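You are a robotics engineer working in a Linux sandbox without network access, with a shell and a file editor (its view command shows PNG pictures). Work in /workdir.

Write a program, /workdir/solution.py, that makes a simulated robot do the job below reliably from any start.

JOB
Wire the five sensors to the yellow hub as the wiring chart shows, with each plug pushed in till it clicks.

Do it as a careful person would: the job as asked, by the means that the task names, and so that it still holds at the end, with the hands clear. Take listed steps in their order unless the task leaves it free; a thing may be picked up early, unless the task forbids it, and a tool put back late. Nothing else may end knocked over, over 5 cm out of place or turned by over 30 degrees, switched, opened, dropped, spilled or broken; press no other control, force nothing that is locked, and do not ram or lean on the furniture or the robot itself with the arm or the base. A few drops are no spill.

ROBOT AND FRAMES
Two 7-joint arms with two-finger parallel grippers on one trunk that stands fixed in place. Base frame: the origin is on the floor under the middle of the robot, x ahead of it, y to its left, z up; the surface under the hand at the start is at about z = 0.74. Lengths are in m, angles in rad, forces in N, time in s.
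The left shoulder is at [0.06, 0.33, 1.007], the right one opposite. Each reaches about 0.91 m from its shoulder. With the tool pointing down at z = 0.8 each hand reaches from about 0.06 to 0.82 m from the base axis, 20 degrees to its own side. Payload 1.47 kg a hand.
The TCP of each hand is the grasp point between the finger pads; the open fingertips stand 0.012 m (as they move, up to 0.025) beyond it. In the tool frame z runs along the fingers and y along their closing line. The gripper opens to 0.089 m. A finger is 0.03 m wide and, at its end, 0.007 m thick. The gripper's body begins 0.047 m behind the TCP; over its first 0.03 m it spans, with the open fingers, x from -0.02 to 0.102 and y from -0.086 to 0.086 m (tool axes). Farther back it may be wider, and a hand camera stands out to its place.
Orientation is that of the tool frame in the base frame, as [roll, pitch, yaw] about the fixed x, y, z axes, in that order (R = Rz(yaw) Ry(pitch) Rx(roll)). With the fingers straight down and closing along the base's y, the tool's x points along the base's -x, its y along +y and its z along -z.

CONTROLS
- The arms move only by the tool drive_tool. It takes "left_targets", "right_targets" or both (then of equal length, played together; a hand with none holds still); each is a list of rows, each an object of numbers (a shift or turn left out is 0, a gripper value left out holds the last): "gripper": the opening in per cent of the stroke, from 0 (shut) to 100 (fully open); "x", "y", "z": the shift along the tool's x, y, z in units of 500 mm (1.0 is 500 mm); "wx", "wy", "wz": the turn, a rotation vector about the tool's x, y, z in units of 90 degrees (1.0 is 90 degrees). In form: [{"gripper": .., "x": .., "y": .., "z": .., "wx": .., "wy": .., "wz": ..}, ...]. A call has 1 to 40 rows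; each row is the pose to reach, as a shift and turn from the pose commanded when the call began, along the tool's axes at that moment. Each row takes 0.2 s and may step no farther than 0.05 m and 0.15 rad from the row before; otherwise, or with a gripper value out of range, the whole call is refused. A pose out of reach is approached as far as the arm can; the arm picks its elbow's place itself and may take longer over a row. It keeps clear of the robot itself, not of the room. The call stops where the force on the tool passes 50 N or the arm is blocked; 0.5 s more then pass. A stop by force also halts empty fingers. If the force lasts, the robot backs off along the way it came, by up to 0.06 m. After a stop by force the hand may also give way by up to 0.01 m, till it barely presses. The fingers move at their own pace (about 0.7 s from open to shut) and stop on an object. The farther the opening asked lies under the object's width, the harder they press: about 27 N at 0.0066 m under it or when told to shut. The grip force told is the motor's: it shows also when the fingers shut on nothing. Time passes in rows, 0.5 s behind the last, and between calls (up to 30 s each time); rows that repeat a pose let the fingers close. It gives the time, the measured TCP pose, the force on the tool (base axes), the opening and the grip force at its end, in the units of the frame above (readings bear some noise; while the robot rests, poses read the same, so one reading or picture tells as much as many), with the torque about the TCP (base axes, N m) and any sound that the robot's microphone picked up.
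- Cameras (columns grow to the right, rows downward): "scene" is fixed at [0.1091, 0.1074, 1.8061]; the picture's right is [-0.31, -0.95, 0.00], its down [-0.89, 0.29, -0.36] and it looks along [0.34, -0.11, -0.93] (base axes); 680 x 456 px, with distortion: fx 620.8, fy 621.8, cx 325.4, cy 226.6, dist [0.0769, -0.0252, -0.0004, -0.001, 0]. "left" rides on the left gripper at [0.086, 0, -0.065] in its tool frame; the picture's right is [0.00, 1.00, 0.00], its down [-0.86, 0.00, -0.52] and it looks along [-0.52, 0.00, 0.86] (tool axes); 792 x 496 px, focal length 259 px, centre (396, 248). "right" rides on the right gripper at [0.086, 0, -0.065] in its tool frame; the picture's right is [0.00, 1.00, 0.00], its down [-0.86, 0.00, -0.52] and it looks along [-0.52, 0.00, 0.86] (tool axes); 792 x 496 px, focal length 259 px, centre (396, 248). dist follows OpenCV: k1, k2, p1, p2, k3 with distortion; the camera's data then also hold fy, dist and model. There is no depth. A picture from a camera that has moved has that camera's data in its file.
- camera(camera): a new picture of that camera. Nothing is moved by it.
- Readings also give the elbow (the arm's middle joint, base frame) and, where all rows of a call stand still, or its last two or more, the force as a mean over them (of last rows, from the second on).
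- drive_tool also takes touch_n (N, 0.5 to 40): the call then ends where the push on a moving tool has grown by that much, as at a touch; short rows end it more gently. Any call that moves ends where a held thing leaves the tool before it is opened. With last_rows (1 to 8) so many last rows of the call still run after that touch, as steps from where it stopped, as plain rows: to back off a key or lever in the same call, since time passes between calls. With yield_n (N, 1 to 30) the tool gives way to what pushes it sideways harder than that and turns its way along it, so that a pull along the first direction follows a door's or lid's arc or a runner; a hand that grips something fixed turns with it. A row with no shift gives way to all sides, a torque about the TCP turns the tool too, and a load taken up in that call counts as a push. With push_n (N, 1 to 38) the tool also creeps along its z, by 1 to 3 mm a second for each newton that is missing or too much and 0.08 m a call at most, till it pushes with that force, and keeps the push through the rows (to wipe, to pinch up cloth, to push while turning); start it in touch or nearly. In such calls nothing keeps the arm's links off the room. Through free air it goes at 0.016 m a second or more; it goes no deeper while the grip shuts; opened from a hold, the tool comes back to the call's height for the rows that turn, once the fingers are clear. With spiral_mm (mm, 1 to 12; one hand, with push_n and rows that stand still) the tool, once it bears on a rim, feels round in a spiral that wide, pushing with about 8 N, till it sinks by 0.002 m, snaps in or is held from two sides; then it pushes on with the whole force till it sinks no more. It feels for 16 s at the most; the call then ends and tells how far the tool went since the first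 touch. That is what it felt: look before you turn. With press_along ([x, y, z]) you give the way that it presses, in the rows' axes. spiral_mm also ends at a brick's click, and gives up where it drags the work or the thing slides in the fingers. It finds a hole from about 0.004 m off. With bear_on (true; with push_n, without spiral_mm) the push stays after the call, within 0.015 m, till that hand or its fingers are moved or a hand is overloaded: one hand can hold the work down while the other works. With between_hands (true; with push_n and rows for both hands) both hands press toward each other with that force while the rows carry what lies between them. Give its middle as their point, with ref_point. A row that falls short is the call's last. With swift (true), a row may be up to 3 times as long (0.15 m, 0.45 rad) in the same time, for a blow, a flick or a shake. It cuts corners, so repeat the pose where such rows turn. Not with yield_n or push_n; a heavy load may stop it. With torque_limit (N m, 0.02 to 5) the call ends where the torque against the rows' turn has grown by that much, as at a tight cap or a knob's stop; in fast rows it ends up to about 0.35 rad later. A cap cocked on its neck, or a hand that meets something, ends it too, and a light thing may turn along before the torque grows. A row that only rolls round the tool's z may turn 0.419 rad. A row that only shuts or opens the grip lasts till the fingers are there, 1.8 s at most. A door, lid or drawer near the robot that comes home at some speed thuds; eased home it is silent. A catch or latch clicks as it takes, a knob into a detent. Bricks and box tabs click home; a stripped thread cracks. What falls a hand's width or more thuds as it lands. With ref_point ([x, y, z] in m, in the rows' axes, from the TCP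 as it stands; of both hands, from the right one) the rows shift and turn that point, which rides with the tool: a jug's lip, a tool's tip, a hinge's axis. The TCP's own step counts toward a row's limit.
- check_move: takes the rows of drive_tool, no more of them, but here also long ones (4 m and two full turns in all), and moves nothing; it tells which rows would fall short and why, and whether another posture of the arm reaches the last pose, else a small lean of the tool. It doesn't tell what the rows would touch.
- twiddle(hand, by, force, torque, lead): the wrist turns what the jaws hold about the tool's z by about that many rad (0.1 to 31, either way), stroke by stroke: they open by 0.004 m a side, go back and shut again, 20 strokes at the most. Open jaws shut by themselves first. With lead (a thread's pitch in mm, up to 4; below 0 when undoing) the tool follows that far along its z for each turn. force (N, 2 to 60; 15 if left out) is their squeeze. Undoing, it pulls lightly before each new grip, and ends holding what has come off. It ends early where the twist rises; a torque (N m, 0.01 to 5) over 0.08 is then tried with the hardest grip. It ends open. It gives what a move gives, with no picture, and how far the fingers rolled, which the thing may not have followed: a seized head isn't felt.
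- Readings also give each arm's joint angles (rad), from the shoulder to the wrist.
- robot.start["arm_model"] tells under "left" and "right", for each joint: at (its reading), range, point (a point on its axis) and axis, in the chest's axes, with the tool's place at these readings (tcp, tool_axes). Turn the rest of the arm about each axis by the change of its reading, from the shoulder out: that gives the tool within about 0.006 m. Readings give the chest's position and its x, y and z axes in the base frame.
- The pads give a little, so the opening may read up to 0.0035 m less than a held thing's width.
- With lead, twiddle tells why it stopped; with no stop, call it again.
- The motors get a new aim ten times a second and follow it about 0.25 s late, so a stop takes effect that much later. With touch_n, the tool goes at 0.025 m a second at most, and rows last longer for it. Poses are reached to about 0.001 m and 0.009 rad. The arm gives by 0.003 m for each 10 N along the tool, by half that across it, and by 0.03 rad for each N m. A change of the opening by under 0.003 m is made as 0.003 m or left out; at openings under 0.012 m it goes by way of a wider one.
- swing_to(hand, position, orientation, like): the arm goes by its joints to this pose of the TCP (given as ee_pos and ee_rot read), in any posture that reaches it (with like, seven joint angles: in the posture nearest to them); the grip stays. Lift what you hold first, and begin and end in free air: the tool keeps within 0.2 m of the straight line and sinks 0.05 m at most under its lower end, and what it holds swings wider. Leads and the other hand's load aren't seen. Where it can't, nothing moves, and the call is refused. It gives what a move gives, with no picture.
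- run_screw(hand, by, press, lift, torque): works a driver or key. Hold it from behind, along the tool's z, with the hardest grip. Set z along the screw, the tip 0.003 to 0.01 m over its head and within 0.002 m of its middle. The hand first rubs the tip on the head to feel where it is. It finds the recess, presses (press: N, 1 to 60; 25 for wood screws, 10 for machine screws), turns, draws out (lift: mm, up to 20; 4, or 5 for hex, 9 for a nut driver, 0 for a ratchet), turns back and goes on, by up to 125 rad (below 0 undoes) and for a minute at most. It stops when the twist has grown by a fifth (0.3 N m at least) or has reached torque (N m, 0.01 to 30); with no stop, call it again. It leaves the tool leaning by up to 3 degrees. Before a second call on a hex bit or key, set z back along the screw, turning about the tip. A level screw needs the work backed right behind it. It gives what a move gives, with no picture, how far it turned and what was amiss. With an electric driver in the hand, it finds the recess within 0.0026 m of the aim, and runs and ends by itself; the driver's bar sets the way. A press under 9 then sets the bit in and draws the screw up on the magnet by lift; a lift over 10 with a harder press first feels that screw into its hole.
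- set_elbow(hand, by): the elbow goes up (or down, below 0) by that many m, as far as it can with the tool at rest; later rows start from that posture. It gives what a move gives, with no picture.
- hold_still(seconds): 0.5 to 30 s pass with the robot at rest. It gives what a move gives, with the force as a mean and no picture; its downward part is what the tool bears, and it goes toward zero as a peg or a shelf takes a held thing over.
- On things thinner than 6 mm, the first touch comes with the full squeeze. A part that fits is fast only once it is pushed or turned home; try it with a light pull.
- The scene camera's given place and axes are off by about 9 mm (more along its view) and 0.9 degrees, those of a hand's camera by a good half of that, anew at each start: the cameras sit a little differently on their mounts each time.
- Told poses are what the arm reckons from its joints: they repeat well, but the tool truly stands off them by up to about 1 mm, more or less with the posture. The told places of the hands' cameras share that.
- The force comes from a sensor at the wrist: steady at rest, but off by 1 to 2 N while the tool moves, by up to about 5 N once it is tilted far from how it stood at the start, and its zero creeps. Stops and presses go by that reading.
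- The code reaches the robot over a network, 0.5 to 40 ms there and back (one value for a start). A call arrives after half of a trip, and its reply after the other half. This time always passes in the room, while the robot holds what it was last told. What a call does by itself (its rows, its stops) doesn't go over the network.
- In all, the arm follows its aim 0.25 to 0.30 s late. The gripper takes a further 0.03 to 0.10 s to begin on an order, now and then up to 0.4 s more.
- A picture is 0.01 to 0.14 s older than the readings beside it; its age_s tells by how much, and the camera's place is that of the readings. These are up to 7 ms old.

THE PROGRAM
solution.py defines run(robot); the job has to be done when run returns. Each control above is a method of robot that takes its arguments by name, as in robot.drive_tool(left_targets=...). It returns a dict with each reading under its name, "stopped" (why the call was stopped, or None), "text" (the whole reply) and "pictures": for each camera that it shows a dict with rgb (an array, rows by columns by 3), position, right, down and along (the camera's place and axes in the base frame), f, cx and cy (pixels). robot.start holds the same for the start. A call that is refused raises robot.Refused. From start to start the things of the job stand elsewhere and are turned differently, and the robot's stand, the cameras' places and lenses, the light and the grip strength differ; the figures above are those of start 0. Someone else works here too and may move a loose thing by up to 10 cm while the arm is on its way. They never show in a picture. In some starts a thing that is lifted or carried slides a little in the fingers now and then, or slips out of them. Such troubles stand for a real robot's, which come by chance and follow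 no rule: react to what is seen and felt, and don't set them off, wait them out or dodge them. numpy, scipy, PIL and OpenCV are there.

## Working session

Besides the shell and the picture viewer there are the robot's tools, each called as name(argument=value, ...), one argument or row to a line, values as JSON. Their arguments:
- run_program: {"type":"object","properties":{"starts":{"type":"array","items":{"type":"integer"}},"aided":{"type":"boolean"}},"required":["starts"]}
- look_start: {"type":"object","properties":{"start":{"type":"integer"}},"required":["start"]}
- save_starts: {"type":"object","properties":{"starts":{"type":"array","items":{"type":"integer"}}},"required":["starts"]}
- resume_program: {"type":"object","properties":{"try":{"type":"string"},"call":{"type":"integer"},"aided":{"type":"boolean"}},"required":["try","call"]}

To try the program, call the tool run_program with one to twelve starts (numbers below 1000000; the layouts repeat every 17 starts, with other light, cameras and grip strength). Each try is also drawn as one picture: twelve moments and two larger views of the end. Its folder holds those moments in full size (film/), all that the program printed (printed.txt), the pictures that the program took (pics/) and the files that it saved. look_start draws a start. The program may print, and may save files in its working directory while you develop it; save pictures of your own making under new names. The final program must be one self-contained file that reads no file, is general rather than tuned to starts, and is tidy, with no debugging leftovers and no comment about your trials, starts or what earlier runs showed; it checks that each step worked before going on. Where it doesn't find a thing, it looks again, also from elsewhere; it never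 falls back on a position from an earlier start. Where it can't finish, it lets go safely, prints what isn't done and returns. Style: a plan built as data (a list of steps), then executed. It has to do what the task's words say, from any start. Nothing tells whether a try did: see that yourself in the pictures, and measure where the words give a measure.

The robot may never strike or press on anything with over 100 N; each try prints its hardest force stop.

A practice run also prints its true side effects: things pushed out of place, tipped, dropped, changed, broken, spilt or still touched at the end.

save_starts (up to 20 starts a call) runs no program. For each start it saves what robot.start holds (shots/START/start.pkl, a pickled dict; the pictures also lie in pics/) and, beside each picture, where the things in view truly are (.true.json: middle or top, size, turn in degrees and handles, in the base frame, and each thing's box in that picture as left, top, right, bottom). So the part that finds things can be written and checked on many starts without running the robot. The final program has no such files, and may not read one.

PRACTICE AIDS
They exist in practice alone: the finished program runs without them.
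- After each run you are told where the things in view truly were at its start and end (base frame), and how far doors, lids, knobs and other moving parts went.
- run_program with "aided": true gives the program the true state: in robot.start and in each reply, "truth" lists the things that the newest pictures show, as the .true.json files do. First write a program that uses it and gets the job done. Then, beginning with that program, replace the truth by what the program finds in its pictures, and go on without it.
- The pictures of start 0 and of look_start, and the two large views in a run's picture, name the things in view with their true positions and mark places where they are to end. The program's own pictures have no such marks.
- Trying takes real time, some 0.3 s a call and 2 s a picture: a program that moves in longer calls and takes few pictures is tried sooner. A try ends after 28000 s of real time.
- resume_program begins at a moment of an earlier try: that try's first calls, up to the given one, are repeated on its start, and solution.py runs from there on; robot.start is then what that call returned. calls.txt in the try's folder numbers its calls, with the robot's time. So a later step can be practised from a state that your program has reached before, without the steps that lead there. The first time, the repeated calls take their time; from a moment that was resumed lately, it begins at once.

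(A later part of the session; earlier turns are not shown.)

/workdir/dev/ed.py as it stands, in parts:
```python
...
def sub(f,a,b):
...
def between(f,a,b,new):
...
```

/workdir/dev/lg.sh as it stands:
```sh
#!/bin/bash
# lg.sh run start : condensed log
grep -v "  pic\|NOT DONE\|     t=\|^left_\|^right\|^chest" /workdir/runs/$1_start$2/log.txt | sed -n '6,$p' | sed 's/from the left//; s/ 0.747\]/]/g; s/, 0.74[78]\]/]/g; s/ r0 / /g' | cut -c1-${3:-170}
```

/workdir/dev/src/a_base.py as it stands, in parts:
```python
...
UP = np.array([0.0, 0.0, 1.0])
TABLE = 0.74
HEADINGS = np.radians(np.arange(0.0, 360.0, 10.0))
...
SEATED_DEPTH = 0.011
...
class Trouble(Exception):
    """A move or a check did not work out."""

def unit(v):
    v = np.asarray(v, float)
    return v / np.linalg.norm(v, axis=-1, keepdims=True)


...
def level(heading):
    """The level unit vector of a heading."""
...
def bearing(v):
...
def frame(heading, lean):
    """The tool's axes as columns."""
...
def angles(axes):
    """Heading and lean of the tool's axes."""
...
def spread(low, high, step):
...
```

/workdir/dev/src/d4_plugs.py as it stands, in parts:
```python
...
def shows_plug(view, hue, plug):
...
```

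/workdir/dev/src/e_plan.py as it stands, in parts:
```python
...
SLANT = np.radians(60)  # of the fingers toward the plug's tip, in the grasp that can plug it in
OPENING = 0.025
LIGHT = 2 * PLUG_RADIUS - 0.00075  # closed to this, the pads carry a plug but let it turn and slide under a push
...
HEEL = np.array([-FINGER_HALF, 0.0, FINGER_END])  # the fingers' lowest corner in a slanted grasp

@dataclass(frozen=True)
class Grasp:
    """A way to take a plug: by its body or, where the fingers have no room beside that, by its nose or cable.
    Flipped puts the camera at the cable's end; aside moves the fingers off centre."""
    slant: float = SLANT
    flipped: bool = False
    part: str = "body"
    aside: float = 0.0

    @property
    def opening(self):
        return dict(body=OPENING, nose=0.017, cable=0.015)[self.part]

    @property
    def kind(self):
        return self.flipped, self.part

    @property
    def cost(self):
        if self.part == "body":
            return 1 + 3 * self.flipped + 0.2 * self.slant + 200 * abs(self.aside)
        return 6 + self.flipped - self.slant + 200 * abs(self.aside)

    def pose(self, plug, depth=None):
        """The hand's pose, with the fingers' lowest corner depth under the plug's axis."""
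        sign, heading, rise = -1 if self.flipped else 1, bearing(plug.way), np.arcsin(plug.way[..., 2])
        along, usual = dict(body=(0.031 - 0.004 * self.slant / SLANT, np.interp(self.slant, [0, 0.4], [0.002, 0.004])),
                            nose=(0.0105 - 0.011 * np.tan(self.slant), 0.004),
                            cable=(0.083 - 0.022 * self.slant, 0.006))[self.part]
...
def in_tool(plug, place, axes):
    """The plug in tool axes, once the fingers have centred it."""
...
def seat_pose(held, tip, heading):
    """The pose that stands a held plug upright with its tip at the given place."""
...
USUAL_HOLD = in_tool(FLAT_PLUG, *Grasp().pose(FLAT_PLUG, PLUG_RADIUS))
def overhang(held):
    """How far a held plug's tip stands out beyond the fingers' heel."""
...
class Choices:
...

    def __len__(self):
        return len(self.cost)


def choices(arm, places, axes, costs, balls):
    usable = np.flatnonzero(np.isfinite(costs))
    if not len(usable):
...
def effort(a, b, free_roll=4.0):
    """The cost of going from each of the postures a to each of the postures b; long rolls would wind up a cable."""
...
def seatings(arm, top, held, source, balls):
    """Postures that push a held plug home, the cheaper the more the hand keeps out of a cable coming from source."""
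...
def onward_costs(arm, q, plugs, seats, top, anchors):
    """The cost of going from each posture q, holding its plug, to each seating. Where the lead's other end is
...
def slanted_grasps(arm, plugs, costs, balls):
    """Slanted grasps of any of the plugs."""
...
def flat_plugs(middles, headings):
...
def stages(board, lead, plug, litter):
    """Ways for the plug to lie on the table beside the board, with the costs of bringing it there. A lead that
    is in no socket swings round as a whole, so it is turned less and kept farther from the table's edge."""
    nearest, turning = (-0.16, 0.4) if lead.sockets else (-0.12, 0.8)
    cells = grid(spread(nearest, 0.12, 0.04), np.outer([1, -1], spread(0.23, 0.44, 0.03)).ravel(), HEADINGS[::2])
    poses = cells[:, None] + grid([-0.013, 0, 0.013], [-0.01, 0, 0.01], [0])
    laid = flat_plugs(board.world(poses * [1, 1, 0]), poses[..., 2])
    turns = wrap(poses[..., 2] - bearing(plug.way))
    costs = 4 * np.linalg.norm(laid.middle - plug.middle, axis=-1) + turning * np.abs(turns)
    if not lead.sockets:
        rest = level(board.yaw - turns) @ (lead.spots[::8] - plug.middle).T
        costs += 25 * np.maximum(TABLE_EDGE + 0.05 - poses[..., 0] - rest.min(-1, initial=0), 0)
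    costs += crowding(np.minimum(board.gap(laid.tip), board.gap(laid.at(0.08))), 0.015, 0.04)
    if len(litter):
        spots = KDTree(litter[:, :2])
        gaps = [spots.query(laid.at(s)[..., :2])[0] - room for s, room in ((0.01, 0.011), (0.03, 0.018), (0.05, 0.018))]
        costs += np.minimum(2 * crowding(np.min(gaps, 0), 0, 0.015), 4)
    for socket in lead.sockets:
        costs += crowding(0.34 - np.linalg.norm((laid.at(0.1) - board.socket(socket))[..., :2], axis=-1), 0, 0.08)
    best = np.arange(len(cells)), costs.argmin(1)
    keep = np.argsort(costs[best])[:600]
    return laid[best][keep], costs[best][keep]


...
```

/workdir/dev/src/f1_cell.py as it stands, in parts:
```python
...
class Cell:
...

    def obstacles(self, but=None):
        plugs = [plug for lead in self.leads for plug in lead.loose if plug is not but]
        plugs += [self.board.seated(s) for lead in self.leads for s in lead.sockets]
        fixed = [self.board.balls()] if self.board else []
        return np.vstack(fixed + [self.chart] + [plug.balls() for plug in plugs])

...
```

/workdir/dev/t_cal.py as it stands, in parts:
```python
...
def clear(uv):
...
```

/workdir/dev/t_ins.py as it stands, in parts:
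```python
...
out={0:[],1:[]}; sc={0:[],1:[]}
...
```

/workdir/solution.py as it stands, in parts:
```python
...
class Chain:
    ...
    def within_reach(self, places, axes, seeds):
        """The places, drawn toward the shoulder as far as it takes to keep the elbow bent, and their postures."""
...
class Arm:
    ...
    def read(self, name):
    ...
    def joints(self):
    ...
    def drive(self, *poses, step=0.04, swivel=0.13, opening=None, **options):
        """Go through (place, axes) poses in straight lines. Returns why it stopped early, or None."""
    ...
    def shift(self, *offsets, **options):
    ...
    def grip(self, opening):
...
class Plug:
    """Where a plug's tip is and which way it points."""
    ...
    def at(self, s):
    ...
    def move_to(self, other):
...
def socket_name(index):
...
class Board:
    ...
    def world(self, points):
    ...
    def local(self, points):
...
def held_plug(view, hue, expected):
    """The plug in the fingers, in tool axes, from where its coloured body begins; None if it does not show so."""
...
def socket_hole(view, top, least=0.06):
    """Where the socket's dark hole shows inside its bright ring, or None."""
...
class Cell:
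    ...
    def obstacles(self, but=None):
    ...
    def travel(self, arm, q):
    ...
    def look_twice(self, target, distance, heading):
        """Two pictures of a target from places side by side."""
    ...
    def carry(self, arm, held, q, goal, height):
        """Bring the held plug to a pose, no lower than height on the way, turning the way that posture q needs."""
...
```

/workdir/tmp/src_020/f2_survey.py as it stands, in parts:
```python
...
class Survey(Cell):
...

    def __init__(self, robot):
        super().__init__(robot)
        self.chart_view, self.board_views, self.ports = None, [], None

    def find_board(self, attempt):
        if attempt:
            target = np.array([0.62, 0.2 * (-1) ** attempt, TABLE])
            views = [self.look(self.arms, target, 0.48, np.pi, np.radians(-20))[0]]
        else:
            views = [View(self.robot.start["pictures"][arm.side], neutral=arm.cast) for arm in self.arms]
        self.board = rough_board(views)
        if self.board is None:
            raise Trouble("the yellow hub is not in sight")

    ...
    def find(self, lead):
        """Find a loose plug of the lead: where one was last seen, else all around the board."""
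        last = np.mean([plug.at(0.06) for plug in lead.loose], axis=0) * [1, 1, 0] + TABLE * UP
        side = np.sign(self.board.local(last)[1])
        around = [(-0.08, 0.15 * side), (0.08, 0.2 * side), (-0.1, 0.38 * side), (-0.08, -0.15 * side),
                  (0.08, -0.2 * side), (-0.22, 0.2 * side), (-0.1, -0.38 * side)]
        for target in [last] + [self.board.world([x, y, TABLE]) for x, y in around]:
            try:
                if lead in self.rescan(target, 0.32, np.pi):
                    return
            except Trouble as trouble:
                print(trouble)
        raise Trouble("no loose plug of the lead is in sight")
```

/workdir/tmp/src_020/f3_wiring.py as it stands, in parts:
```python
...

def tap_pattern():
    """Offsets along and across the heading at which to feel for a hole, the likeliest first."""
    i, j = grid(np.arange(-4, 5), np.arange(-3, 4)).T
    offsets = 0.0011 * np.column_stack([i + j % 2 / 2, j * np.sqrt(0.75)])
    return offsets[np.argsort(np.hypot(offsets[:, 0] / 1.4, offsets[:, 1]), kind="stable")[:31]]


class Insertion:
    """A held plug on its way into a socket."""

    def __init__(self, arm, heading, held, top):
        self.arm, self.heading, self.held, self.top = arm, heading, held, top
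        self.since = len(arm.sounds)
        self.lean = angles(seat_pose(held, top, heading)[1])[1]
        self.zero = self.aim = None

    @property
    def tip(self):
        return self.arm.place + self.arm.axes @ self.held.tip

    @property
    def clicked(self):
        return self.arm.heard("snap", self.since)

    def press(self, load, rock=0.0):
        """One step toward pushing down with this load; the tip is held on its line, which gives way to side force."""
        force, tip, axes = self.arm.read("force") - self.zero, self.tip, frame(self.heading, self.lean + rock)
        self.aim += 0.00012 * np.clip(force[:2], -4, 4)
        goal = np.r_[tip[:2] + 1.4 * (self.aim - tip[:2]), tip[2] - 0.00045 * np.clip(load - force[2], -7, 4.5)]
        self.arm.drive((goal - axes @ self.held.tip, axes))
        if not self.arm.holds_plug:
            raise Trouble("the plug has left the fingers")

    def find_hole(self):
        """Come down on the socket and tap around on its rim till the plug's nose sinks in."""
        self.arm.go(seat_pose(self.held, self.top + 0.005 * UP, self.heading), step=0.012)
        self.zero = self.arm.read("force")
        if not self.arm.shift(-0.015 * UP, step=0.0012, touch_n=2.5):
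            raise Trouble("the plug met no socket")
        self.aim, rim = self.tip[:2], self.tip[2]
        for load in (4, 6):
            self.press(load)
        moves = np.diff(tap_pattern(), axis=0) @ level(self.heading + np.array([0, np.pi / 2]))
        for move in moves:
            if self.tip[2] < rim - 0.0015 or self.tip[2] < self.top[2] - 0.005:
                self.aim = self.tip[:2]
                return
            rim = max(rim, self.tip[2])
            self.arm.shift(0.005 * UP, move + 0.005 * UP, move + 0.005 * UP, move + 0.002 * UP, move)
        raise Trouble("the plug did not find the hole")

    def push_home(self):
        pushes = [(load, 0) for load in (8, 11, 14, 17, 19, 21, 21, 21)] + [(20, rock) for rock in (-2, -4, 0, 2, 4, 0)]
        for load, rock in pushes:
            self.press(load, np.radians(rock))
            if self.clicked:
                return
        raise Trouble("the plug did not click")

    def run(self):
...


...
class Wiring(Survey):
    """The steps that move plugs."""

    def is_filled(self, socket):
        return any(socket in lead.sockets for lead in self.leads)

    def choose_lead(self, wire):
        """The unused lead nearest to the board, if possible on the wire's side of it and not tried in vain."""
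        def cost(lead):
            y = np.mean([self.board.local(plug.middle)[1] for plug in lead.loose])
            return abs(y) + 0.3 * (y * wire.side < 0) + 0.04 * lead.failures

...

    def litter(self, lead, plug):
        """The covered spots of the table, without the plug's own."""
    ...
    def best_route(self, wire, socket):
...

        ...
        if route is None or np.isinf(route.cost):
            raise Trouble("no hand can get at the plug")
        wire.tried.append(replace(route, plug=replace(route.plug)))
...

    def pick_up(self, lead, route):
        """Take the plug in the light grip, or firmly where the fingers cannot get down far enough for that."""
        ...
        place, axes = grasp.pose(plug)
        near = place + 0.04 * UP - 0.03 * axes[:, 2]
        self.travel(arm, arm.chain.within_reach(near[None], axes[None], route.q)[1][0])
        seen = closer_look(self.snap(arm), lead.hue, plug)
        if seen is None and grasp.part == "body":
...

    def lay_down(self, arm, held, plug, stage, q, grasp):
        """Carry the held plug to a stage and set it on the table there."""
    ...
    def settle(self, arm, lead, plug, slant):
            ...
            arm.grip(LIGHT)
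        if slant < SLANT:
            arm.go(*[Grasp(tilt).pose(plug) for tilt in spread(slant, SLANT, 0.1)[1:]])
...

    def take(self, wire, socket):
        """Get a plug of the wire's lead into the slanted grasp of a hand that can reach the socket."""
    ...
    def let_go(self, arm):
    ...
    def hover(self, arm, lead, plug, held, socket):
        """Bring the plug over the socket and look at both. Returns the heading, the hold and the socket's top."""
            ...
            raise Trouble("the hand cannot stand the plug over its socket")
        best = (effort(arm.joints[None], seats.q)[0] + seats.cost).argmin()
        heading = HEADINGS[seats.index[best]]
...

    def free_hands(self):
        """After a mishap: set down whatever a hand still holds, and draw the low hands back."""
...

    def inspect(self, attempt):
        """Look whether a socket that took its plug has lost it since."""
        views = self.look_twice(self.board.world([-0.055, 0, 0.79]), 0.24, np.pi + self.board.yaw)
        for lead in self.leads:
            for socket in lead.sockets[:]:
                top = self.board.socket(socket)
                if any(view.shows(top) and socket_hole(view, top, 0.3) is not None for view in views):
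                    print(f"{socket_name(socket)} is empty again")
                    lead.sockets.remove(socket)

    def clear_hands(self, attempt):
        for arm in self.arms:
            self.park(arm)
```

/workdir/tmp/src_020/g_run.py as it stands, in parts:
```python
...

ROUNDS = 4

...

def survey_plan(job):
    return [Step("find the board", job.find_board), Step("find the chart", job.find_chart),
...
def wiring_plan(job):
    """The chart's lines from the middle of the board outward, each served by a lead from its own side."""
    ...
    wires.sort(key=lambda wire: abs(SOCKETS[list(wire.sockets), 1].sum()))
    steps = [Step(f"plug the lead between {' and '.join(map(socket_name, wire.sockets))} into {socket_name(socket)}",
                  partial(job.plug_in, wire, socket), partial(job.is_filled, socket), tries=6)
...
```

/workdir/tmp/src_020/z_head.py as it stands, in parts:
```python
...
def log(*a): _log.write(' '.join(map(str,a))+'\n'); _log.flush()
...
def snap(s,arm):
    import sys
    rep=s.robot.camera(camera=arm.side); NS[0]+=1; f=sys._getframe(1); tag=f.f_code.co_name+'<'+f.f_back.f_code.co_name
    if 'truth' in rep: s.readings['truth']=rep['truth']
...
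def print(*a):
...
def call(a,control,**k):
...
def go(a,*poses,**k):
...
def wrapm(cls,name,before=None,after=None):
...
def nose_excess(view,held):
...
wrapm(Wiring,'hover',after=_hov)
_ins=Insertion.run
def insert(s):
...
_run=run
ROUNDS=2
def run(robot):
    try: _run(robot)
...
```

```bash
cd /workdir/dev; python3 - <<'E'
from ed import *
between('f3_wiring.py','class Insertion','@dataclass\nclass Wire','''class Insertion:
    """A held plug on its way into a socket."""

    def __init__(self, arm, heading, held, top):
        self.arm, self.heading, self.held, self.top = arm, heading, held, top
        self.snaps = arm.sounds["snap"]
        self.lean = angles(self.over(0))[1]
        self.zero = self.aim = None

    @property
    def tip(self):
        return self.arm.place + self.arm.axes @ self.held.tip

    @property
    def depth(self):
        return self.top[2] - self.tip[2]

    @property
    def clicked(self):
        return self.arm.sounds["snap"] > self.snaps

    def over(self, offset):
        return seat_pose(self.held, self.top + offset, self.heading)

    def press(self, load, rock=0.0):
        """One step toward pushing down with this load; the tip is held on its line, which gives way to side force."""
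        force, tip = self.arm.read("force") - self.zero, self.tip
        axes = frame(self.heading, self.lean + np.radians(rock))
        self.aim += 0.00012 * np.clip(force[:2], -4, 4)
        goal = np.r_[tip[:2] + 1.4 * (self.aim - tip[:2]), tip[2] - 0.00045 * np.clip(load - force[2], -7, 4.5)]
        self.arm.drive((goal - axes @ self.held.tip, axes))
        if not self.arm.holds_plug:
            raise Trouble("the plug has left the fingers")

    def touch_down(self):
        """Come down on the socket. A cable that lies across it is shoved off from the side with the plug's nose."""
        for aside in [np.zeros(3), *(0.011 * level(self.heading + np.radians([90, 0, 270, 180])))]:
            self.arm.go(self.over(aside + 0.007 * UP), step=0.012)
            self.zero = self.arm.read("force")
            if aside.any():
                if self.arm.drive(self.over(aside + 0.001 * UP), step=0.0012, touch_n=2.5):
                    continue
                self.arm.drive(self.over(0.001 * UP), step=0.002, touch_n=8)
            if not self.arm.shift(-0.018 * UP, step=0.0012, touch_n=2.5):
                raise Trouble("the plug met no socket")
            if self.depth > -0.002:
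                return
        raise Trouble("something lies across the socket")

    def sinks(self, rim):
        """Push a little harder where the plug stands, and tell whether its nose goes in."""
        self.aim = self.tip[:2]
        for load in (4, 7, 10, 12, 13):
            self.press(load)
            if self.depth > np.clip(rim + 0.003, 0.0025, 0.004):
                return True
        for _ in range(2):
            self.press(6)
        return False

    def find_hole(self):
        """Tap around on the socket's rim, and try each place where the plug comes to stand deeper."""
        rim = self.depth
        moves = np.diff(tap_pattern(), axis=0) @ level(self.heading + np.array([0, np.pi / 2]))
        for k, move in enumerate(moves):
            if (k == 0 or self.depth > rim + 0.0009) and self.sinks(rim):
                return
            rim = min(rim, self.depth)
            self.arm.shift(0.006 * UP, move + 0.006 * UP, move + 0.006 * UP, move + 0.0025 * UP, move)
        raise Trouble("the plug did not find the hole")

    def push_home(self):
        """Push ever harder, and rock the plug a little, till it clicks; then press it right down."""
        pushes = [(load, 0) for load in (11, 14, 17, 19, 21, 21)]
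        pushes += [(load, rock) for load in (21, 25, 29) for rock in (-2, -4, 0, 2, 4, 0)]
        for load, rock in pushes:
            if not self.clicked and self.depth < SEATED_DEPTH + 0.004:
                self.press(load, rock)
        if not self.clicked:
            raise Trouble("the plug did not click")
        for rock in (0, 1.5, -1.5, 0):
            self.press(23, rock)

    def run(self):
        try:
            self.touch_down()
            self.find_hole()
            self.push_home()
        finally:
            if self.aim is not None and self.arm.holds_plug:
                for load in (12, 4, 1) if self.clicked else (15, 10, 4, 0, -3):
                    self.press(load)
            if not self.clicked:
                self.arm.shift(0.025 * UP, step=0.005)


''')
sub('f3_wiring.py','angles(self.over(0))[1]','angles(self.over(0)[1])[1]')
sub('f3_wiring.py','''    def is_filled(self, socket):
        return any(socket in lead.sockets for lead in self.leads)
''','''    def __init__(self, robot):
        super().__init__(robot)
        self.inspected = Counter()

    def is_filled(self, socket):
        return any(socket in lead.sockets for lead in self.leads)

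    def none_since_inspection(self, *sounds):
        return all(self.sounds[sound] == self.inspected[sound] for sound in sounds)

    def stuck_leads(self):
        return [lead for lead in self.leads if len(lead.sockets) == 1 and lead.failures >= PATIENCE]
''')
sub('f3_wiring.py','''def tap_pattern():''','''PATIENCE = 5  # so many failures with a lead's second plug, and its first is pulled out for a new beginning


def tap_pattern():''')
sub('f3_wiring.py','''            raise Trouble("no hand can get at the plug")''','''            raise OutOfReach("no hand can get at the plug")''')
sub('f2_survey.py','''raise Trouble("no loose plug of the lead is in sight")''','''raise OutOfReach("no loose plug of the lead is in sight")''')
sub('a_base.py','''def unit(v):''','''class OutOfReach(Trouble):
    """A plug cannot be found or got at."""


def unit(v):''')
between('f3_wiring.py','        if slant < SLANT:','    def take(','''        tilts = [Grasp(tilt).pose(plug) for tilt in spread(slant, SLANT, 0.1)[1:]]
        if tilts and arm.drive(*tilts, touch_n=12):
            raise Trouble("something is in the way of the hand")
        for _ in range(3):
            if not arm.shift(-0.009 * UP, step=0.001, touch_n=4):
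                raise Trouble("the fingers did not come down on the table")
            table = (arm.place + arm.axes @ HEEL)[2]
            arm.grip(0)
            if not arm.holds_plug:
                raise Trouble("the plug slid out of the fingers")
            view = self.snap(arm)
            flat = Plug(plug.tip + np.clip(table - TABLE, -0.002, 0.002) * UP, plug.way)
            held = held_plug(view, lead.hue, in_tool(flat, arm.place, arm.axes))
            surplus = 0.0 if held is None else overhang(held) - overhang(USUAL_HOLD)
            if held is not None:
                if abs(surplus) < 0.005 and -0.002 < nose_excess(view, held) < 0.0008 and arm.read("width") < 0.0154:
                    return held
                plug.move_to(flat_plugs(arm.place + arm.axes @ held.middle, bearing(plug.way)))
            arm.grip(LIGHT + 0.004)
            arm.shift(0.0035 * UP + surplus * plug.way)
            arm.grip(LIGHT)
        raise Trouble("the plug does not lie flat in the fingers")

''')
between('f3_wiring.py','        best = (effort(arm.joints[None], seats.q)[0] + seats.cost).argmin()','    def free_hands','''        best = onward_costs(arm, arm.joints[None], plug[None], seats, top, self.board.socket(lead.sockets)).argmin()
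        heading = HEADINGS[seats.index[best]]
        height = 0.86 if any(other.sockets for other in self.leads) else 0.82
        self.carry(arm, held, seats.q[best], seat_pose(held, top + 0.045 * UP, heading), height)
        view = self.snap(arm)
        held, hole = held_plug(view, lead.hue, held) or held, socket_hole(view, top)
        if not arm.holds_plug or not 0.02 < overhang(held) < 0.039:
            raise Trouble("the plug has slid in the fingers")
        return heading, held, top if hole is None else (top + hole) / 2

    def put_back(self, arm, lead, held, plug, like):
        """Lay the held plug where it was taken from or, if its lead is in no socket, so far from the table's
        edge that the lead cannot slide off."""
        side, wish = np.sign(self.board.local(plug.middle)[1]), plug
        if not lead.sockets:
            wish = flat_plugs(self.board.world([0.12, 0.42 * side, 0]), self.board.yaw + 1.2 * side)
        lead.spots = lead.spots[:0]
        laid, costs = stages(self.board, lead, wish, self.litter(lead, wish))
        found = slanted_grasps(arm, laid, costs + 10 * np.linalg.norm(laid.middle - wish.middle, axis=1), self.obstacles(but=plug))
        if len(found):
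            best = (found.cost + effort(like[None], found.q)[0]).argmin()
            self.lay_down(arm, held, plug, laid[found.index[best]], found.q[best], Grasp())

    def plug_in(self, wire, socket, attempt):
        lead = self.choose_lead(wire)
        lead.failures += 1
        try:
            arm, plug, held = self.take(wire, socket)
        except OutOfReach:
            lead.failures += PATIENCE // 2
            raise
        posture = arm.joints
        try:
            Insertion(arm, *self.hover(arm, lead, plug, held, socket)).run()
        except Trouble:
            if arm.holds_plug:
                self.put_back(arm, lead, held, plug, posture)
            raise
        lead.sockets.append(socket)
        lead.loose, lead.failures = [other for other in lead.loose if other is not plug] or [plug], 0
        wire.tried.clear()
        self.let_go(arm)

    def pull_out(self, attempt):
        """Unplug a lead whose other plug is not to be had, and draw it out onto the open table."""
        lead = self.stuck_leads()[0]
        socket = lead.sockets.pop()
        top, seated, plug = self.board.socket(socket), self.board.seated(socket), lead.loose[0]
        try:
            options = [(cost + 10 * max(0, -arm.sign * top[1]), arm, k, q) for arm in self.arms
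                       for k, q, cost in seatings(arm, top, USUAL_HOLD, plug.middle, self.obstacles())]
            _, arm, k, q = sorted(options, key=lambda option: option[0])[attempt % 3]
            place, axes = seat_pose(USUAL_HOLD, seated.tip, HEADINGS[k])
            self.come_near(arm, place, axes, q)
            arm.go((place, axes), opening=OPENING, step=0.005, touch_n=8)
            arm.grip(0)
            arm.shift(0.04 * UP, step=0.003)
            if not arm.holds_plug:
                raise Trouble("the plug did not come out")
        except Exception:
            lead.sockets.append(socket)
            raise
        lead.failures = 1
        self.put_back(arm, lead, USUAL_HOLD, plug, arm.joints)
        self.let_go(arm)

''')
between('f3_wiring.py','    def inspect(','    def clear_hands','''    def inspect(self, attempt):
        """See that each socket that took a plug still holds it; one that does not seem to gets a look of its own."""
        heard, heading = self.sounds.copy(), np.pi + self.board.yaw
        views = self.look_twice(self.board.world([-0.055, 0, 0.79]), 0.26, heading)
        for lead in self.leads:
            for socket in lead.sockets[:]:
                plug = self.board.seated(socket)
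                if not any(shows_plug(view, lead.hue, plug) for view in views):
                    views += self.look_twice(plug.middle, 0.24, heading + 0.5)
                if not any(shows_plug(view, lead.hue, plug) for view in views):
                    print(f"{socket_name(socket)} is empty again")
                    lead.sockets.remove(socket)
                    lead.loose = [plug]
        self.inspected = heard

''')
sub('f3_wiring.py','''        near = place + 0.04 * UP - 0.03 * axes[:, 2]
        self.travel(arm, arm.chain.within_reach(near[None], axes[None], route.q)[1][0])
''','''        self.come_near(arm, place, axes, route.q)
''')
sub('f3_wiring.py','''    def pick_up(self''','''    def come_near(self, arm, place, axes, q):
        near = place + 0.04 * UP - 0.03 * axes[:, 2]
        self.travel(arm, arm.chain.within_reach(near[None], axes[None], q)[1][0])

    def pick_up(self''')
sub('e_plan.py','''    def __len__(self):
        return len(self.cost)
''','''    def __len__(self):
        return len(self.cost)

    def __iter__(self):
        return zip(self.index, self.q, self.cost)
''')
between('g_run.py','ROUNDS = 4','def survey_plan','''@dataclass
class Step:
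    """What to do, and how often at most. The action gets the number of its earlier attempts and raises Trouble
    when one of its checks fails. Where work can come undone again, stands tells whether it has."""
    what: str
    action: callable
    stands: callable = None
    tries: int = 6
    attempts: int = 0
    succeeded: bool = False

    @property
    def done(self):
        return self.stands() if self.stands else self.succeeded

    def attempt(self, job):
        try:
            self.action(self.attempts)
            self.succeeded = True
            print(f"done: {self.what}")
        except Exception as trouble:
            print(f"{self.what}: {trouble}")
            with suppress(Trouble):
                job.free_hands()
        self.attempts += 1


''')
between('g_run.py','    steps = [Step(f"plug',None,'''    plugging = [Step(f"plug the lead between {' and '.join(map(socket_name, wire.sockets))} into {socket_name(socket)}",
                     partial(job.plug_in, wire, socket), partial(job.is_filled, socket), tries=16)
                for wire in wires for socket in wire.sockets]
    return [Step("look for a plug that has popped out", job.inspect, partial(job.none_since_inspection, "pop"), tries=12),
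            Step("free a lead that is stuck", job.pull_out, lambda: not job.stuck_leads(), tries=8),
            *plugging,
            Step("inspect the sockets", job.inspect, partial(job.none_since_inspection, "pop", "snap"), tries=12),
            Step("clear the hands", job.clear_hands, lambda: all(map(job.is_parked, job.arms)), tries=12)]


def execute(job, plan):
    """Keep at the first step that is not done, but let the others have their turn after many attempts.
    Returns the steps that are left undone."""
    while todo := [step for step in plan if not step.done and step.attempts < step.tries]:
        min(todo, key=lambda step: step.attempts // 8).attempt(job)
    return [step for step in plan if not step.done]


def run(robot):
    job = Wiring(robot)
    for step in survey_plan(job):
        if execute(job, [step]):
            print(f"NOT DONE: {step.what}, and all of the wiring")
            return
    for step in execute(job, wiring_plan(job)):
        print(f"NOT DONE: {step.what}")
''')
sub('z_head.py','''ROUNDS=2
''','')
sub('z_head.py',"rep=s.robot.camera(camera=arm.side);","rep=arm.call('camera',camera=arm.side);")
E
grep -n "attempt" src/f2_survey.py; ./build.sh z_head.py; python3 -m pyflakes ../solution.py | grep -v "redefinition" | head; cat t_r3.py
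```

```text
10:    def find_board(self, attempt):
11:        if attempt:
12:            target = np.array([0.62, 0.2 * (-1) ** attempt, TABLE])
20:    def find_chart(self, attempt):
21:        target = self.board.world([0.18, (0, 0.08, -0.08)[attempt % 3], 0.87])
22:        self.chart_view, _ = self.look(self.arms, target, 0.39 + 0.01 * attempt, np.pi + self.board.yaw, np.radians(-45))
28:    def measure_board(self, attempt):
33:            target = self.board.world([-0.09, (0.02 + 0.02 * attempt) * arm.sign, 0.76])
43:    def read_chart(self, attempt):
44:        if attempt:
45:            self.find_chart(attempt)
46:        if attempt > 1:
47:            self.measure_board(attempt - 1)
52:    def find_leads(self, attempt):
53:        x, y = ((-0.1, 0.38), (0.0, 0.3), (-0.15, 0.5), (-0.2, 0.28))[attempt % 4]
1803 /workdir/solution.py
from h import *
class R: pass
for run,i,name,socks,target in (('019_start3',3,'green',{'green':[6]},3),('019_start9',9,'blue',dict(purple=[9,2],orange=[0,7],yellow=[5,1],green=[6,3]),4)):
    V=list(views('/workdir/runs/'+run))
    rb=R(); rb.start=pickle.load(open(f'../shots/{i}/start.pkl','rb')); c=Wiring(rb)
    c.board=V[-1][2]; c.chart=chart_balls(chart_pose(V[0][1],c.board))
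    vs=[V[-2][1],V[-1][1]]
    for n,hh in HUES.items():
        l=Lead(np.radians(hh),[]); l.sockets=socks.get(n,[])
        if n==name: G=l
        l.loose=plugs_in_space(vs,l.hue,c.board,[c.board.seated(s) for s in l.sockets])[:2-len(l.sockets)]
        l.spots=covered_spots(vs,l.hue,c.board); c.leads.append(l)
    w=Wire((target,6),1,G); t=time.time()
    for k in range(3):
        x=c.best_route(w,target); print(x.cost,x.arm.side,x.grasp,x.plug.middle,x.stage.middle,np.degrees(bearing(x.stage.way)),time.time()-t)
# chart reading on all stored surveys
for r in runs('013')+runs('019')+runs('017'):
    V=[]
    for x in views(r):
        V.append(x)
        if len(V)>7: break
    bv=[v for _,v,_,_ in V[1:7]]; b=calibrate([bv[:3],bv[3:]],V[-1][2])[0]
    print(num(r),chart_ports(V[0][1],chart_pose(V[0][1],b),bv,b),end=' ')
python3.13: No module named pyflakes
```

```bash
cd /workdir/dev; python3 - <<'E'
from ed import *
between('f3_wiring.py','    def pull_out','    def free_hands','''    def pull_out(self, attempt):
        """Unplug a lead whose other plug is not to be had, and draw it out onto the open table."""
        lead = self.stuck_leads()[0]
        (socket,), plug = lead.sockets, lead.loose[0]
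        top = self.board.socket(socket)
        options = [(cost + 10 * max(0, -arm.sign * top[1]), arm, k, q) for arm in self.arms
                   for k, q, cost in seatings(arm, top, USUAL_HOLD, plug.middle, self.obstacles(but=socket))]
        if not options:
            raise Trouble("no hand can get at the plug")
        _, arm, k, q = sorted(options, key=lambda option: option[0])[attempt % len(options)]
        place, axes = seat_pose(USUAL_HOLD, self.board.seated(socket).tip, HEADINGS[k])
        self.come_near(arm, place, axes, q)
        arm.go((place, axes), opening=OPENING, step=0.005, touch_n=8)
        arm.grip(0)
        arm.shift(0.04 * UP, step=0.003)
        if not arm.holds_plug:
            raise Trouble("the plug did not come out")
        lead.sockets, lead.failures = [], 1
        self.put_back(arm, lead, USUAL_HOLD, plug, arm.joints)
        self.let_go(arm)

''')
sub('f1_cell.py','''    def obstacles(self, but=None):
''','''    def obstacles(self, but=None):
        """The things as balls; but is a loose plug, or the socket of a seated one, to leave out."""
''')
sub('f1_cell.py','for s in lead.sockets]\n        fixed','for s in lead.sockets if s != but]\n        fixed')
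open('z_t1.py','w').write('''
_wp=wiring_plan
def wiring_plan(job):
    P=_wp(job); return P[:2]+P[6:8]+P[-2:]
_pi=Wiring.plug_in; FORCED=[0,0]
def plug_in(s,wire,socket,attempt):
    _pi(s,wire,socket,attempt)
    if not FORCED[0]: FORCED[0]=1; wire.lead.failures=9
Wiring.plug_in=plug_in
_hv=Wiring.hover
def hover(s,arm,lead,*a):
    r=_hv(s,arm,lead,*a)
    if lead.sockets and not FORCED[1]: FORCED[1]=1; raise Trouble('forced')
    return r
Wiring.hover=hover
''')
sub('z_head.py',"_ins=Insertion.run","wrapm(Wiring,'lay_down',before=lambda s,arm,held,plug,stage,q,g:log('  lay',s.board.local(stage.middle)[:2],int(np.degrees(bearing(stage.way))),np.round(q[6],1)))\n_ins=Insertion.run")
E
sed -i 's/^# chart reading.*/sys.exit()/' t_r3.py; python3 t_r3.py; ./build.sh z_head.py z_t1.py
```

```text
6.535496211430492 left Grasp(slant=np.float64(0.6981317007977318), flipped=False, part='body', aside=-0.0033) [0.508 0.281 0.747] [0.547 0.4   0.747] 140.0 0.9955718517303467
6.624585048225573 left Grasp(slant=np.float64(0.6981317007977318), flipped=False, part='body', aside=-0.0033) [0.508 0.281 0.747] [0.604 0.41  0.747] 119.99999999999999 1.9556169509887695
6.89559304038632 left Grasp(slant=np.float64(0.6981317007977318), flipped=False, part='body', aside=-0.0033) [0.508 0.281 0.747] [0.652 0.42  0.747] 100.0 2.9372754096984863
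8.434463389187462 right Grasp(slant=np.float64(0.4363323129985824), flipped=False, part='nose', aside=0) [ 0.636 -0.316  0.747] [ 0.63  -0.439  0.747] -108.02140913183166 1.565122127532959
8.460800302087616 right Grasp(slant=np.float64(0.4363323129985824), flipped=False, part='nose', aside=0) [ 0.636 -0.316  0.747] [ 0.67  -0.439  0.747] -108.02140913183166 3.135218620300293
8.534182200464222 right Grasp(slant=np.float64(0.4363323129985824), flipped=False, part='nose', aside=0) [ 0.636 -0.316  0.747] [ 0.576 -0.439  0.747] -108.02140913183166 4.762883901596069
1818 /workdir/solution.py
```

run_program(
  starts=[66,57,52,65],
  aided=true,
)

```text
start 66: the program ran to its end; ended at 303 s after 199 calls; force stops 0; side effects: none; picture: runs/021_start66/film.png
truly, at the start (base frame, m): yellow lead middle [0.681, 0.396, 0.743]; yellow plug middle [0.546, 0.377, 0.747], turned -72.0 degrees; yellow plug middle [0.56, 0.334, 0.747], turned -72.0 degrees; orange lead middle [0.725, 0.18, 0.743]; orange plug middle [0.606, 0.246, 0.747], turned -109.0 degrees; orange plug middle [0.591, 0.203, 0.747], turned -109.0 degrees; green lead middle [0.615, 0.211, 0.749]; green plug middle [0.482, 0.186, 0.747], turned -67.0 degrees; green plug middle [0.499, 0.144, 0.747], turned -67.0 degrees; purple lead middle [0.699, -0.446, 0.746]; purple plug middle [0.603, -0.349, 0.747], turned -127.0 degrees; purple plug middle [0.58, -0.383, 0.747], turned -121.0 degrees; blue lead middle [0.702, -0.47, 0.744]; blue plug middle [0.566, -0.438, 0.747], turned -99.0 degrees; blue plug middle [0.571, -0.482, 0.747], turned -99.0 degrees
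truly, at the end (base frame, m): yellow lead middle [0.681, 0.396, 0.743]; yellow plug middle [0.546, 0.377, 0.747], turned -72.0 degrees; yellow plug middle [0.56, 0.334, 0.747], turned -72.0 degrees; orange lead middle [0.616, -0.001, 0.81]; orange plug middle [0.694, -0.1, 0.796], turned 78.0 degrees; orange plug middle [0.584, 0.036, 0.8], turned -10.0 degrees; green lead middle [0.615, 0.078, 0.763]; green plug middle [0.474, 0.146, 0.748], turned 66.0 degrees; green plug middle [0.702, 0.194, 0.748], turned -54.0 degrees; purple lead middle [0.699, -0.446, 0.746]; purple plug middle [0.603, -0.349, 0.747], turned -127.0 degrees; purple plug middle [0.58, -0.383, 0.747], turned -121.0 degrees; blue lead middle [0.702, -0.47, 0.744]; blue plug middle [0.566, -0.438, 0.747], turned -99.0 degrees; blue plug middle [0.571, -0.482, 0.747], turned -99.0 degrees

start 57: the program ran to its end; ended at 324 s after 218 calls; force stops 0; side effects: none; picture: runs/021_start57/film.png
truly, at the start (base frame, m): yellow lead middle [0.68, 0.479, 0.743]; yellow plug middle [0.545, 0.5, 0.747], turned -89.0 degrees; yellow plug middle [0.546, 0.454, 0.747], turned -89.0 degrees; orange lead middle [0.674, 0.394, 0.743]; orange plug middle [0.538, 0.377, 0.747], turned -73.0 degrees; orange plug middle [0.552, 0.333, 0.747], turned -73.0 degrees; green lead middle [0.637, 0.285, 0.743]; green plug middle [0.502, 0.269, 0.747], turned -74.0 degrees; green plug middle [0.514, 0.226, 0.747], turned -74.0 degrees; purple lead middle [0.725, -0.231, 0.743]; purple plug middle [0.589, -0.245, 0.747], turned -74.0 degrees; purple plug middle [0.602, -0.289, 0.747], turned -74.0 degrees; blue lead middle [0.616, -0.305, 0.743]; blue plug middle [0.479, -0.321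, 0.747], turned -52.0 degrees; blue plug middle [0.508, -0.357, 0.747], turned -52.0 degrees
truly, at the end (base frame, m): yellow lead middle [0.68, 0.479, 0.743]; yellow plug middle [0.545, 0.5, 0.747], turned -89.0 degrees; yellow plug middle [0.546, 0.454, 0.747], turned -89.0 degrees; orange lead middle [0.672, 0.095, 0.81]; orange plug middle [0.694, 0.0, 0.796], turned -10.0 degrees; orange plug middle [0.584, 0.136, 0.8], turned 41.0 degrees; green lead middle [0.674, 0.277, 0.751]; green plug middle [0.464, 0.25, 0.748], turned 94.0 degrees; green plug middle [0.811, 0.422, 0.748], turned -174.0 degrees; purple lead middle [0.725, -0.231, 0.743]; blue lead middle [0.616, -0.305, 0.743]; blue plug middle [0.479, -0.321, 0.747], turned -52.0 degrees; blue plug middle [0.508, -0.357, 0.747], turned -52.0 degrees

start 52: the program ran to its end; ended at 344 s after 221 calls; force stops 0; side effects: none; picture: runs/021_start52/film.png
truly, at the start (base frame, m): yellow lead middle [0.513, 0.473, 0.743]; yellow plug middle [0.378, 0.454, 0.747], turned -72.0 degrees; yellow plug middle [0.392, 0.41, 0.747], turned -72.0 degrees; orange lead middle [0.599, 0.38, 0.743]; orange plug middle [0.462, 0.379, 0.747], turned -80.0 degrees; orange plug middle [0.47, 0.334, 0.747], turned -80.0 degrees; green lead middle [0.611, 0.237, 0.743]; green plug middle [0.481, 0.278, 0.747], turned -98.0 degrees; green plug middle [0.475, 0.233, 0.747], turned -98.0 degrees; purple lead middle [0.656, -0.199, 0.743]; purple plug middle [0.521, -0.218, 0.747], turned -74.0 degrees; purple plug middle [0.536, -0.262, 0.747], turned -71.0 degrees; blue lead middle [0.522, -0.364, 0.743]; blue plug middle [0.39, -0.332, 0.747], turned -94.0 degrees; blue plug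 middle [0.387, -0.377, 0.747], turned -94.0 degrees
truly, at the end (base frame, m): yellow lead middle [0.513, 0.473, 0.743]; yellow plug middle [0.378, 0.454, 0.747], turned -72.0 degrees; yellow plug middle [0.392, 0.41, 0.747], turned -72.0 degrees; orange lead middle [0.518, 0.085, 0.826]; orange plug middle [0.484, 0.136, 0.8], turned 40.0 degrees; orange plug middle [0.594, 0.0, 0.796], turned -166.0 degrees; green lead middle [0.68, 0.289, 0.745]; green plug middle [0.739, 0.425, 0.748], turned 118.0 degrees; green plug middle [0.523, 0.319, 0.748], turned -117.0 degrees; purple lead middle [0.656, -0.199, 0.743]; purple plug middle [0.521, -0.218, 0.747], turned -74.0 degrees; purple plug middle [0.536, -0.262, 0.747], turned -71.0 degrees; blue lead middle [0.522, -0.364, 0.743]; blue plug middle [0.39, -0.332, 0.747], turned -94.0 degrees; blue plug middle [0.387, -0.377, 0.747], turned -94.0 degrees

start 65: the program ran to its end; ended at 358 s after 230 calls; force stops 0; side effects: sw green lead a on the floor; sw green lead b on the floor; picture: runs/021_start65/film.png
truly, at the start (base frame, m): yellow lead middle [0.755, 0.241, 0.743]; yellow plug middle [0.636, 0.309, 0.747], turned -112.0 degrees; yellow plug middle [0.621, 0.266, 0.747], turned -110.0 degrees; orange lead middle [0.793, 0.125, 0.746]; orange plug middle [0.697, 0.221, 0.748], turned -124.0 degrees; orange plug middle [0.668, 0.181, 0.747], turned -122.0 degrees; green lead middle [0.715, 0.136, 0.743]; green plug middle [0.579, 0.117, 0.747], turned -73.0 degrees; green plug middle [0.594, 0.075, 0.747], turned -74.0 degrees; purple lead middle [0.67, -0.416, 0.743]; purple plug middle [0.538, -0.384, 0.747], turned -94.0 degrees; purple plug middle [0.535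, -0.43, 0.747], turned -94.0 degrees; blue lead middle [0.706, -0.483, 0.743]; blue plug middle [0.57, -0.478, 0.747], turned -82.0 degrees; blue plug middle [0.576, -0.523, 0.747], turned -82.0 degrees
truly, at the end (base frame, m): yellow lead middle [0.755, 0.242, 0.743]; yellow plug middle [0.636, 0.31, 0.748], turned -112.0 degrees; yellow plug middle [0.622, 0.266, 0.748], turned -107.0 degrees; orange lead middle [0.718, -0.026, 0.82]; orange plug middle [0.744, -0.15, 0.796], turned -78.0 degrees; orange plug middle [0.634, -0.014, 0.8], turned -18.0 degrees; green lead middle [0.552, 0.249, 0.015]; green plug middle [0.428, 0.254, 0.008], turned 49.0 degrees; green plug middle [0.52, 0.106, 0.008], turned -9.0 degrees; purple lead middle [0.67, -0.416, 0.743]; purple plug middle [0.538, -0.384, 0.747], turned -94.0 degrees; purple plug middle [0.535, -0.43, 0.747], turned -94.0 degrees; blue lead middle [0.706, -0.483, 0.743]; blue plug middle [0.57, -0.478, 0.747], turned -82.0 degrees; blue plug middle [0.576, -0.523, 0.747], turned -82.0 degrees
```

```bash
cd /workdir/dev; ./lg.sh 021 65 150 | grep -v "nose\|closed"; ./lg.sh 021 66 150 | grep -v "nose\|closed"; grep -h "insert calls" ../runs/021*/log.txt
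```

```text
  found green [[0.594 0.075] h195 m0.89]<gr [0.594, 0.075,] h196 t90> [[0.579 0.117] h197 m0.88]<gr [0.579, 0.117,] h197 t90> 135
  route to 0: cost 4.0 left s0 [[0.594 0.075] h195 m0.89] stage [[0.609 0.166] h240 m1.00]
  lay [-0.133  0.32 ] -120 -1.9
>> sensor 1 : the plug slid out of the fingers
  found green [[0.592 0.096] h217 m0.90]<gr [0.592, 0.097] h216 t90> [[0.573 0.144] h209 m0.90]<gr [0.573, 0.145] h210 t90> 161
  route to 0: cost 3.2 left s0 [[0.592 0.096] h217 m0.90] stage [[0.609 0.096] h240 m1.00]
  lay [-0.133  0.25 ] -120 -1.8
  hover socket 0 heading 240 slide 1.0 hole [-0.023 -0.36   0.   ]
  insert calls 19 tilt 1 aim [0.  0.3] t=128
>> done: sensor 1 
     !! drive_tool pop None
  lay [-0.107  0.36 ] 59 0.9
>> done: free a lead that is stuck
>> done: look for a plug that has popped out
  found orange [[0.673 0.21 ] h138 m0.84]<or [0.674, 0.21,] h137 t90> [[0.687 0.228] h144 m0.82]<or [0.687, 0.227] h147 t90> 293
  route to 0: cost 9.8 left s20 ASIDE [[0.673 0.21 ] h138 m0.84] stage [[0.678 0.174] h80 m1.00]
  lay [-0.067  0.32 ] 80 1.8
     !! drive_tool thud, thud None
  hover socket 0 heading 240 slide 0.3 hole [ 0.063 -0.31   0.   ]
  insert calls 19 tilt 1 aim [-0.1 -0.2] t=231
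>> done: sensor 1 
  found orange [[0.737 0.144] h39 m0.88]<or [0.738, 0.144] h39 t90> 91
  route to 7: cost 3.2 right s40 [[0.737 0.144] h39 m0.88] stage [[0.705 0.163] h40 m1.00]
  lay [-0.042  0.31 ] 40 -0.3
  hover socket 7 heading 270 slide 1.0 hole [ 0.5 -0.2  0. ]
  lay [-0.042  0.31 ] 40 0.5
>> port 3: forced
  found orange [[0.653 0.128] h57 m0.91]<or [0.653, 0.128] h57 t90> 80
  route to 7: cost 3.8 right s20 [[0.653 0.128] h57 m0.91] stage [[0.656 0.164] h60 m1.00]
  lay [-0.09  0.31] 59 -0.5
  hover socket 7 heading 270 slide 0.9 hole [0.5 0.  0. ]
  insert calls 19 tilt 1 aim [-0.6  0.4] t=344
>> done: port 3
>> done: inspect the sockets
>> done: clear the hands
END 358.4 [('purple', []), ('blue', []), ('green', []), ('yellow', []), ('orange', [0, np.int64(7)])]
  found green [[0.5   0.144] h203 m0.89]<gr [0.499, 0.144,] h203 t90> [[0.482 0.186] h202 m0.88]<gr [0.482, 0.186,] h203 t90> 133
  route to 0: cost 1.5 left s60 [[0.5   0.144] h203 m0.89] None
  hover socket 0 heading 270 slide 0.6 hole [0.1 0.4 0. ]
  insert calls 18 tilt 1 aim [-0.2 -0.9] t=77
>> done: sensor 1 
     !! drive_tool pop None
  lay [0.12 0.42] 59 1.9
>> done: free a lead that is stuck
>> done: look for a plug that has popped out
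  found orange [[0.606 0.246] h161 m0.87]<or [0.606, 0.246] h162 t90> [[0.592 0.213] h157 m0.79]<or [0.592, 0.213] h157 t90> 260
  route to 0: cost 4.1 left s0 [[0.592 0.213] h157 m0.79] stage [[0.559 0.274] h120 m1.00]
  lay [-0.133  0.37 ] 119 2.1
  hover socket 0 heading 270 slide 0.6 hole [0.4 0.4 0. ]
  insert calls 19 tilt 2 aim [-0.4 -0.4] t=176
>> done: sensor 1 
  found orange [[0.586 0.283] h69 m0.91]<or [0.586, 0.283] h69 t90> 85
  route to 7: cost 2.5 left s60 [[0.586 0.283] h69 m0.91] None
  hover socket 7 heading 90 slide 0.6 hole [1.  0.1 0. ]
  lay [-0.112  0.38 ] 80 2.4
>> port 3: forced
  found orange [[0.528 0.237 0.762] h137 r9 m0.89]<or [0.524, 0.228] h322 t90> 109
  route to 7: cost 3.7 left s0 [[0.528 0.237 0.762] h137 r9 m0.89] stage [[0.554 0.244] h120 m1.00]
>> port 3: the plug is not where it was seen
  found orange [[0.512 0.219] h147 m0.91]<or [0.512, 0.219] h327 t90> 140
  route to 7: cost 3.7 left s0 [[0.512 0.219] h147 m0.91] stage [[0.518 0.273] h140 m1.00]
  lay [-0.173  0.37 ] 140 2.4
  hover socket 7 heading 90 slide -0.5 hole [1.2 0.1 0. ]
  insert calls 20 tilt 1 aim [-0.2  0.2] t=285
>> done: port 3
>> done: inspect the sockets
>> done: clear the hands
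END 303.4 [('purple', []), ('blue', []), ('orange', [0, np.int64(7)]), ('yellow', []), ('green', [])]
  insert calls 32 tilt 8 aim [-0.6 -0.6] t=98
  insert calls 17 tilt 4 aim [ 1.1 -0. ] t=182
  insert calls 18 tilt 1 aim [-0.  -0.3] t=330
  insert calls 17 tilt 1 aim [0.5 1.1] t=76
  insert calls 18 tilt 1 aim [0.  0.5] t=208
  insert calls 19 tilt 0 aim [-0.5  0.8] t=304
  insert calls 19 tilt 1 aim [0.  0.3] t=128
  insert calls 19 tilt 1 aim [-0.1 -0.2] t=231
  insert calls 19 tilt 1 aim [-0.6  0.4] t=344
  insert calls 18 tilt 1 aim [-0.2 -0.9] t=77
  insert calls 19 tilt 2 aim [-0.4 -0.4] t=176
  insert calls 20 tilt 1 aim [-0.2  0.2] t=285
```

View /workdir/runs/021_start65/film.png

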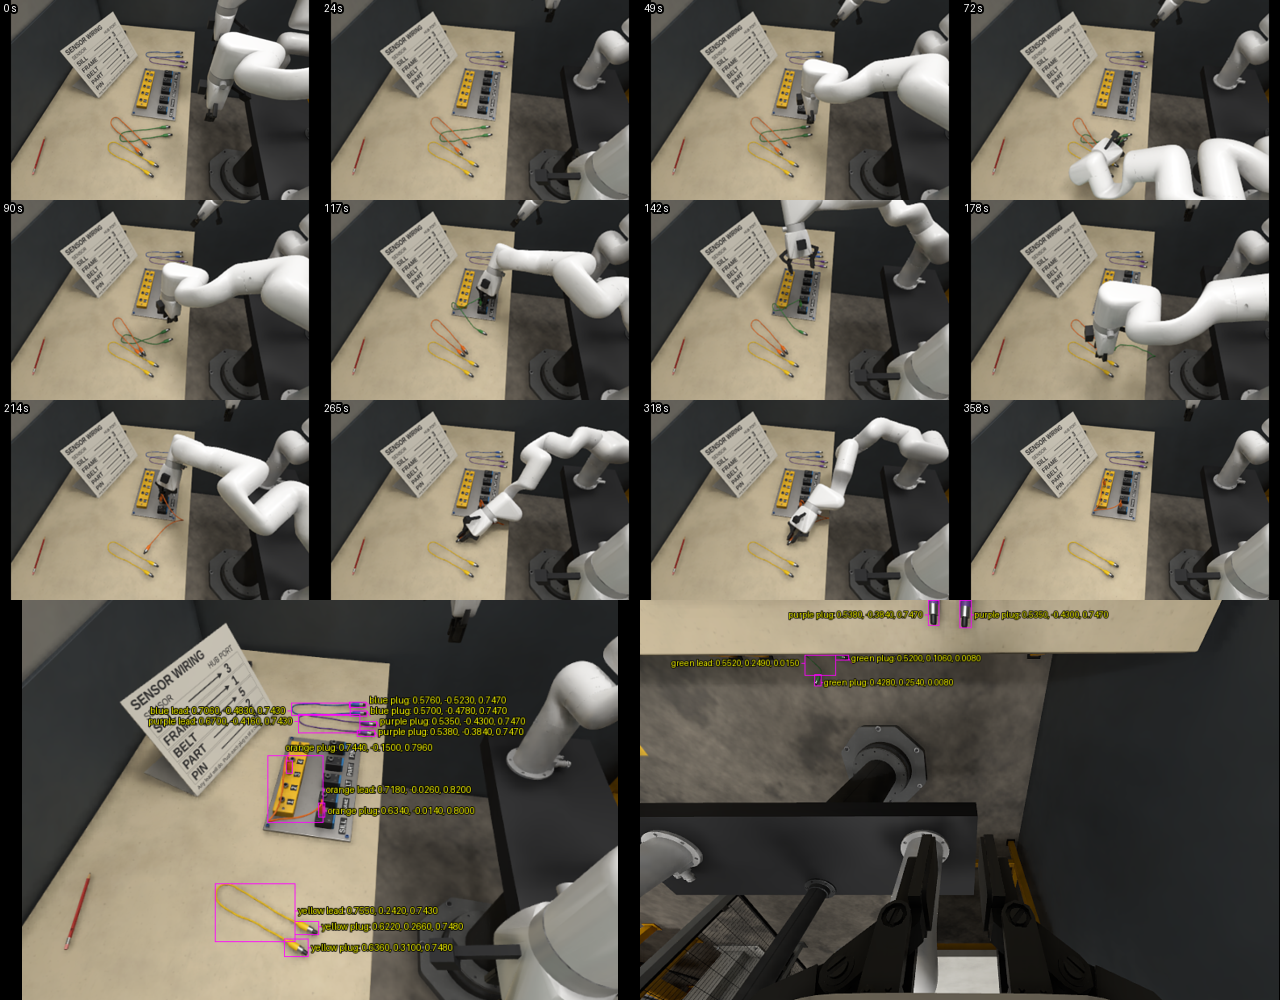

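```bash
cd /workdir/dev; python3 - <<'E'
from ed import *
between('f3_wiring.py','    def put_back','    def plug_in','''    def refuge(self, plug):
        """A place on the plug's side of the board, so far from the table's edge that no lead reaches over it."""
        side = np.sign(self.board.local(plug.middle)[1])
        return flat_plugs(self.board.world([0.17, 0.44 * side, 0]), self.board.yaw + 0.8 * side)

    def put_back(self, arm, lead, held, plug, like):
        """Lay the held plug where it was taken from or, if its lead is in no socket, in the refuge."""
        wish = plug if lead.sockets else self.refuge(plug)
        lead.spots = wish.at([0.3])
        laid, costs = stages(self.board, lead, wish, self.litter(lead, wish))
        costs += 25 * np.linalg.norm(laid.middle - wish.middle, axis=1)
        found = slanted_grasps(arm, laid, costs, self.obstacles(but=plug))
        if len(found):
            best = (found.cost + effort(like[None], found.q)[0]).argmin()
            self.lay_down(arm, held, plug, laid[found.index[best]], found.q[best], Grasp())

''')
sub('f3_wiring.py','10 * max(0, -arm.sign * top[1])','15 * max(0, -arm.sign * self.refuge(plug).tip[1])')
sub('f3_wiring.py','lead.sockets, lead.failures = [], 1','lead.sockets, lead.failures = [], 0')
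sub('f3_wiring.py','''        """The unused lead nearest to the board, if possible on the wire's side of it and not tried in vain."""''','''        """The unused lead nearest to the board, if possible on the wire's side of it; kept till it has failed often."""''')
sub('f3_wiring.py','+ 0.04 * lead.failures','+ 0.1 * lead.failures - 0.35 * (lead is wire.lead)')
sub('e_plan.py','spread(nearest, 0.12, 0.04)','spread(nearest, 0.16, 0.04)')
E
./build.sh z_head.py
```

```text
1806 /workdir/solution.py
```

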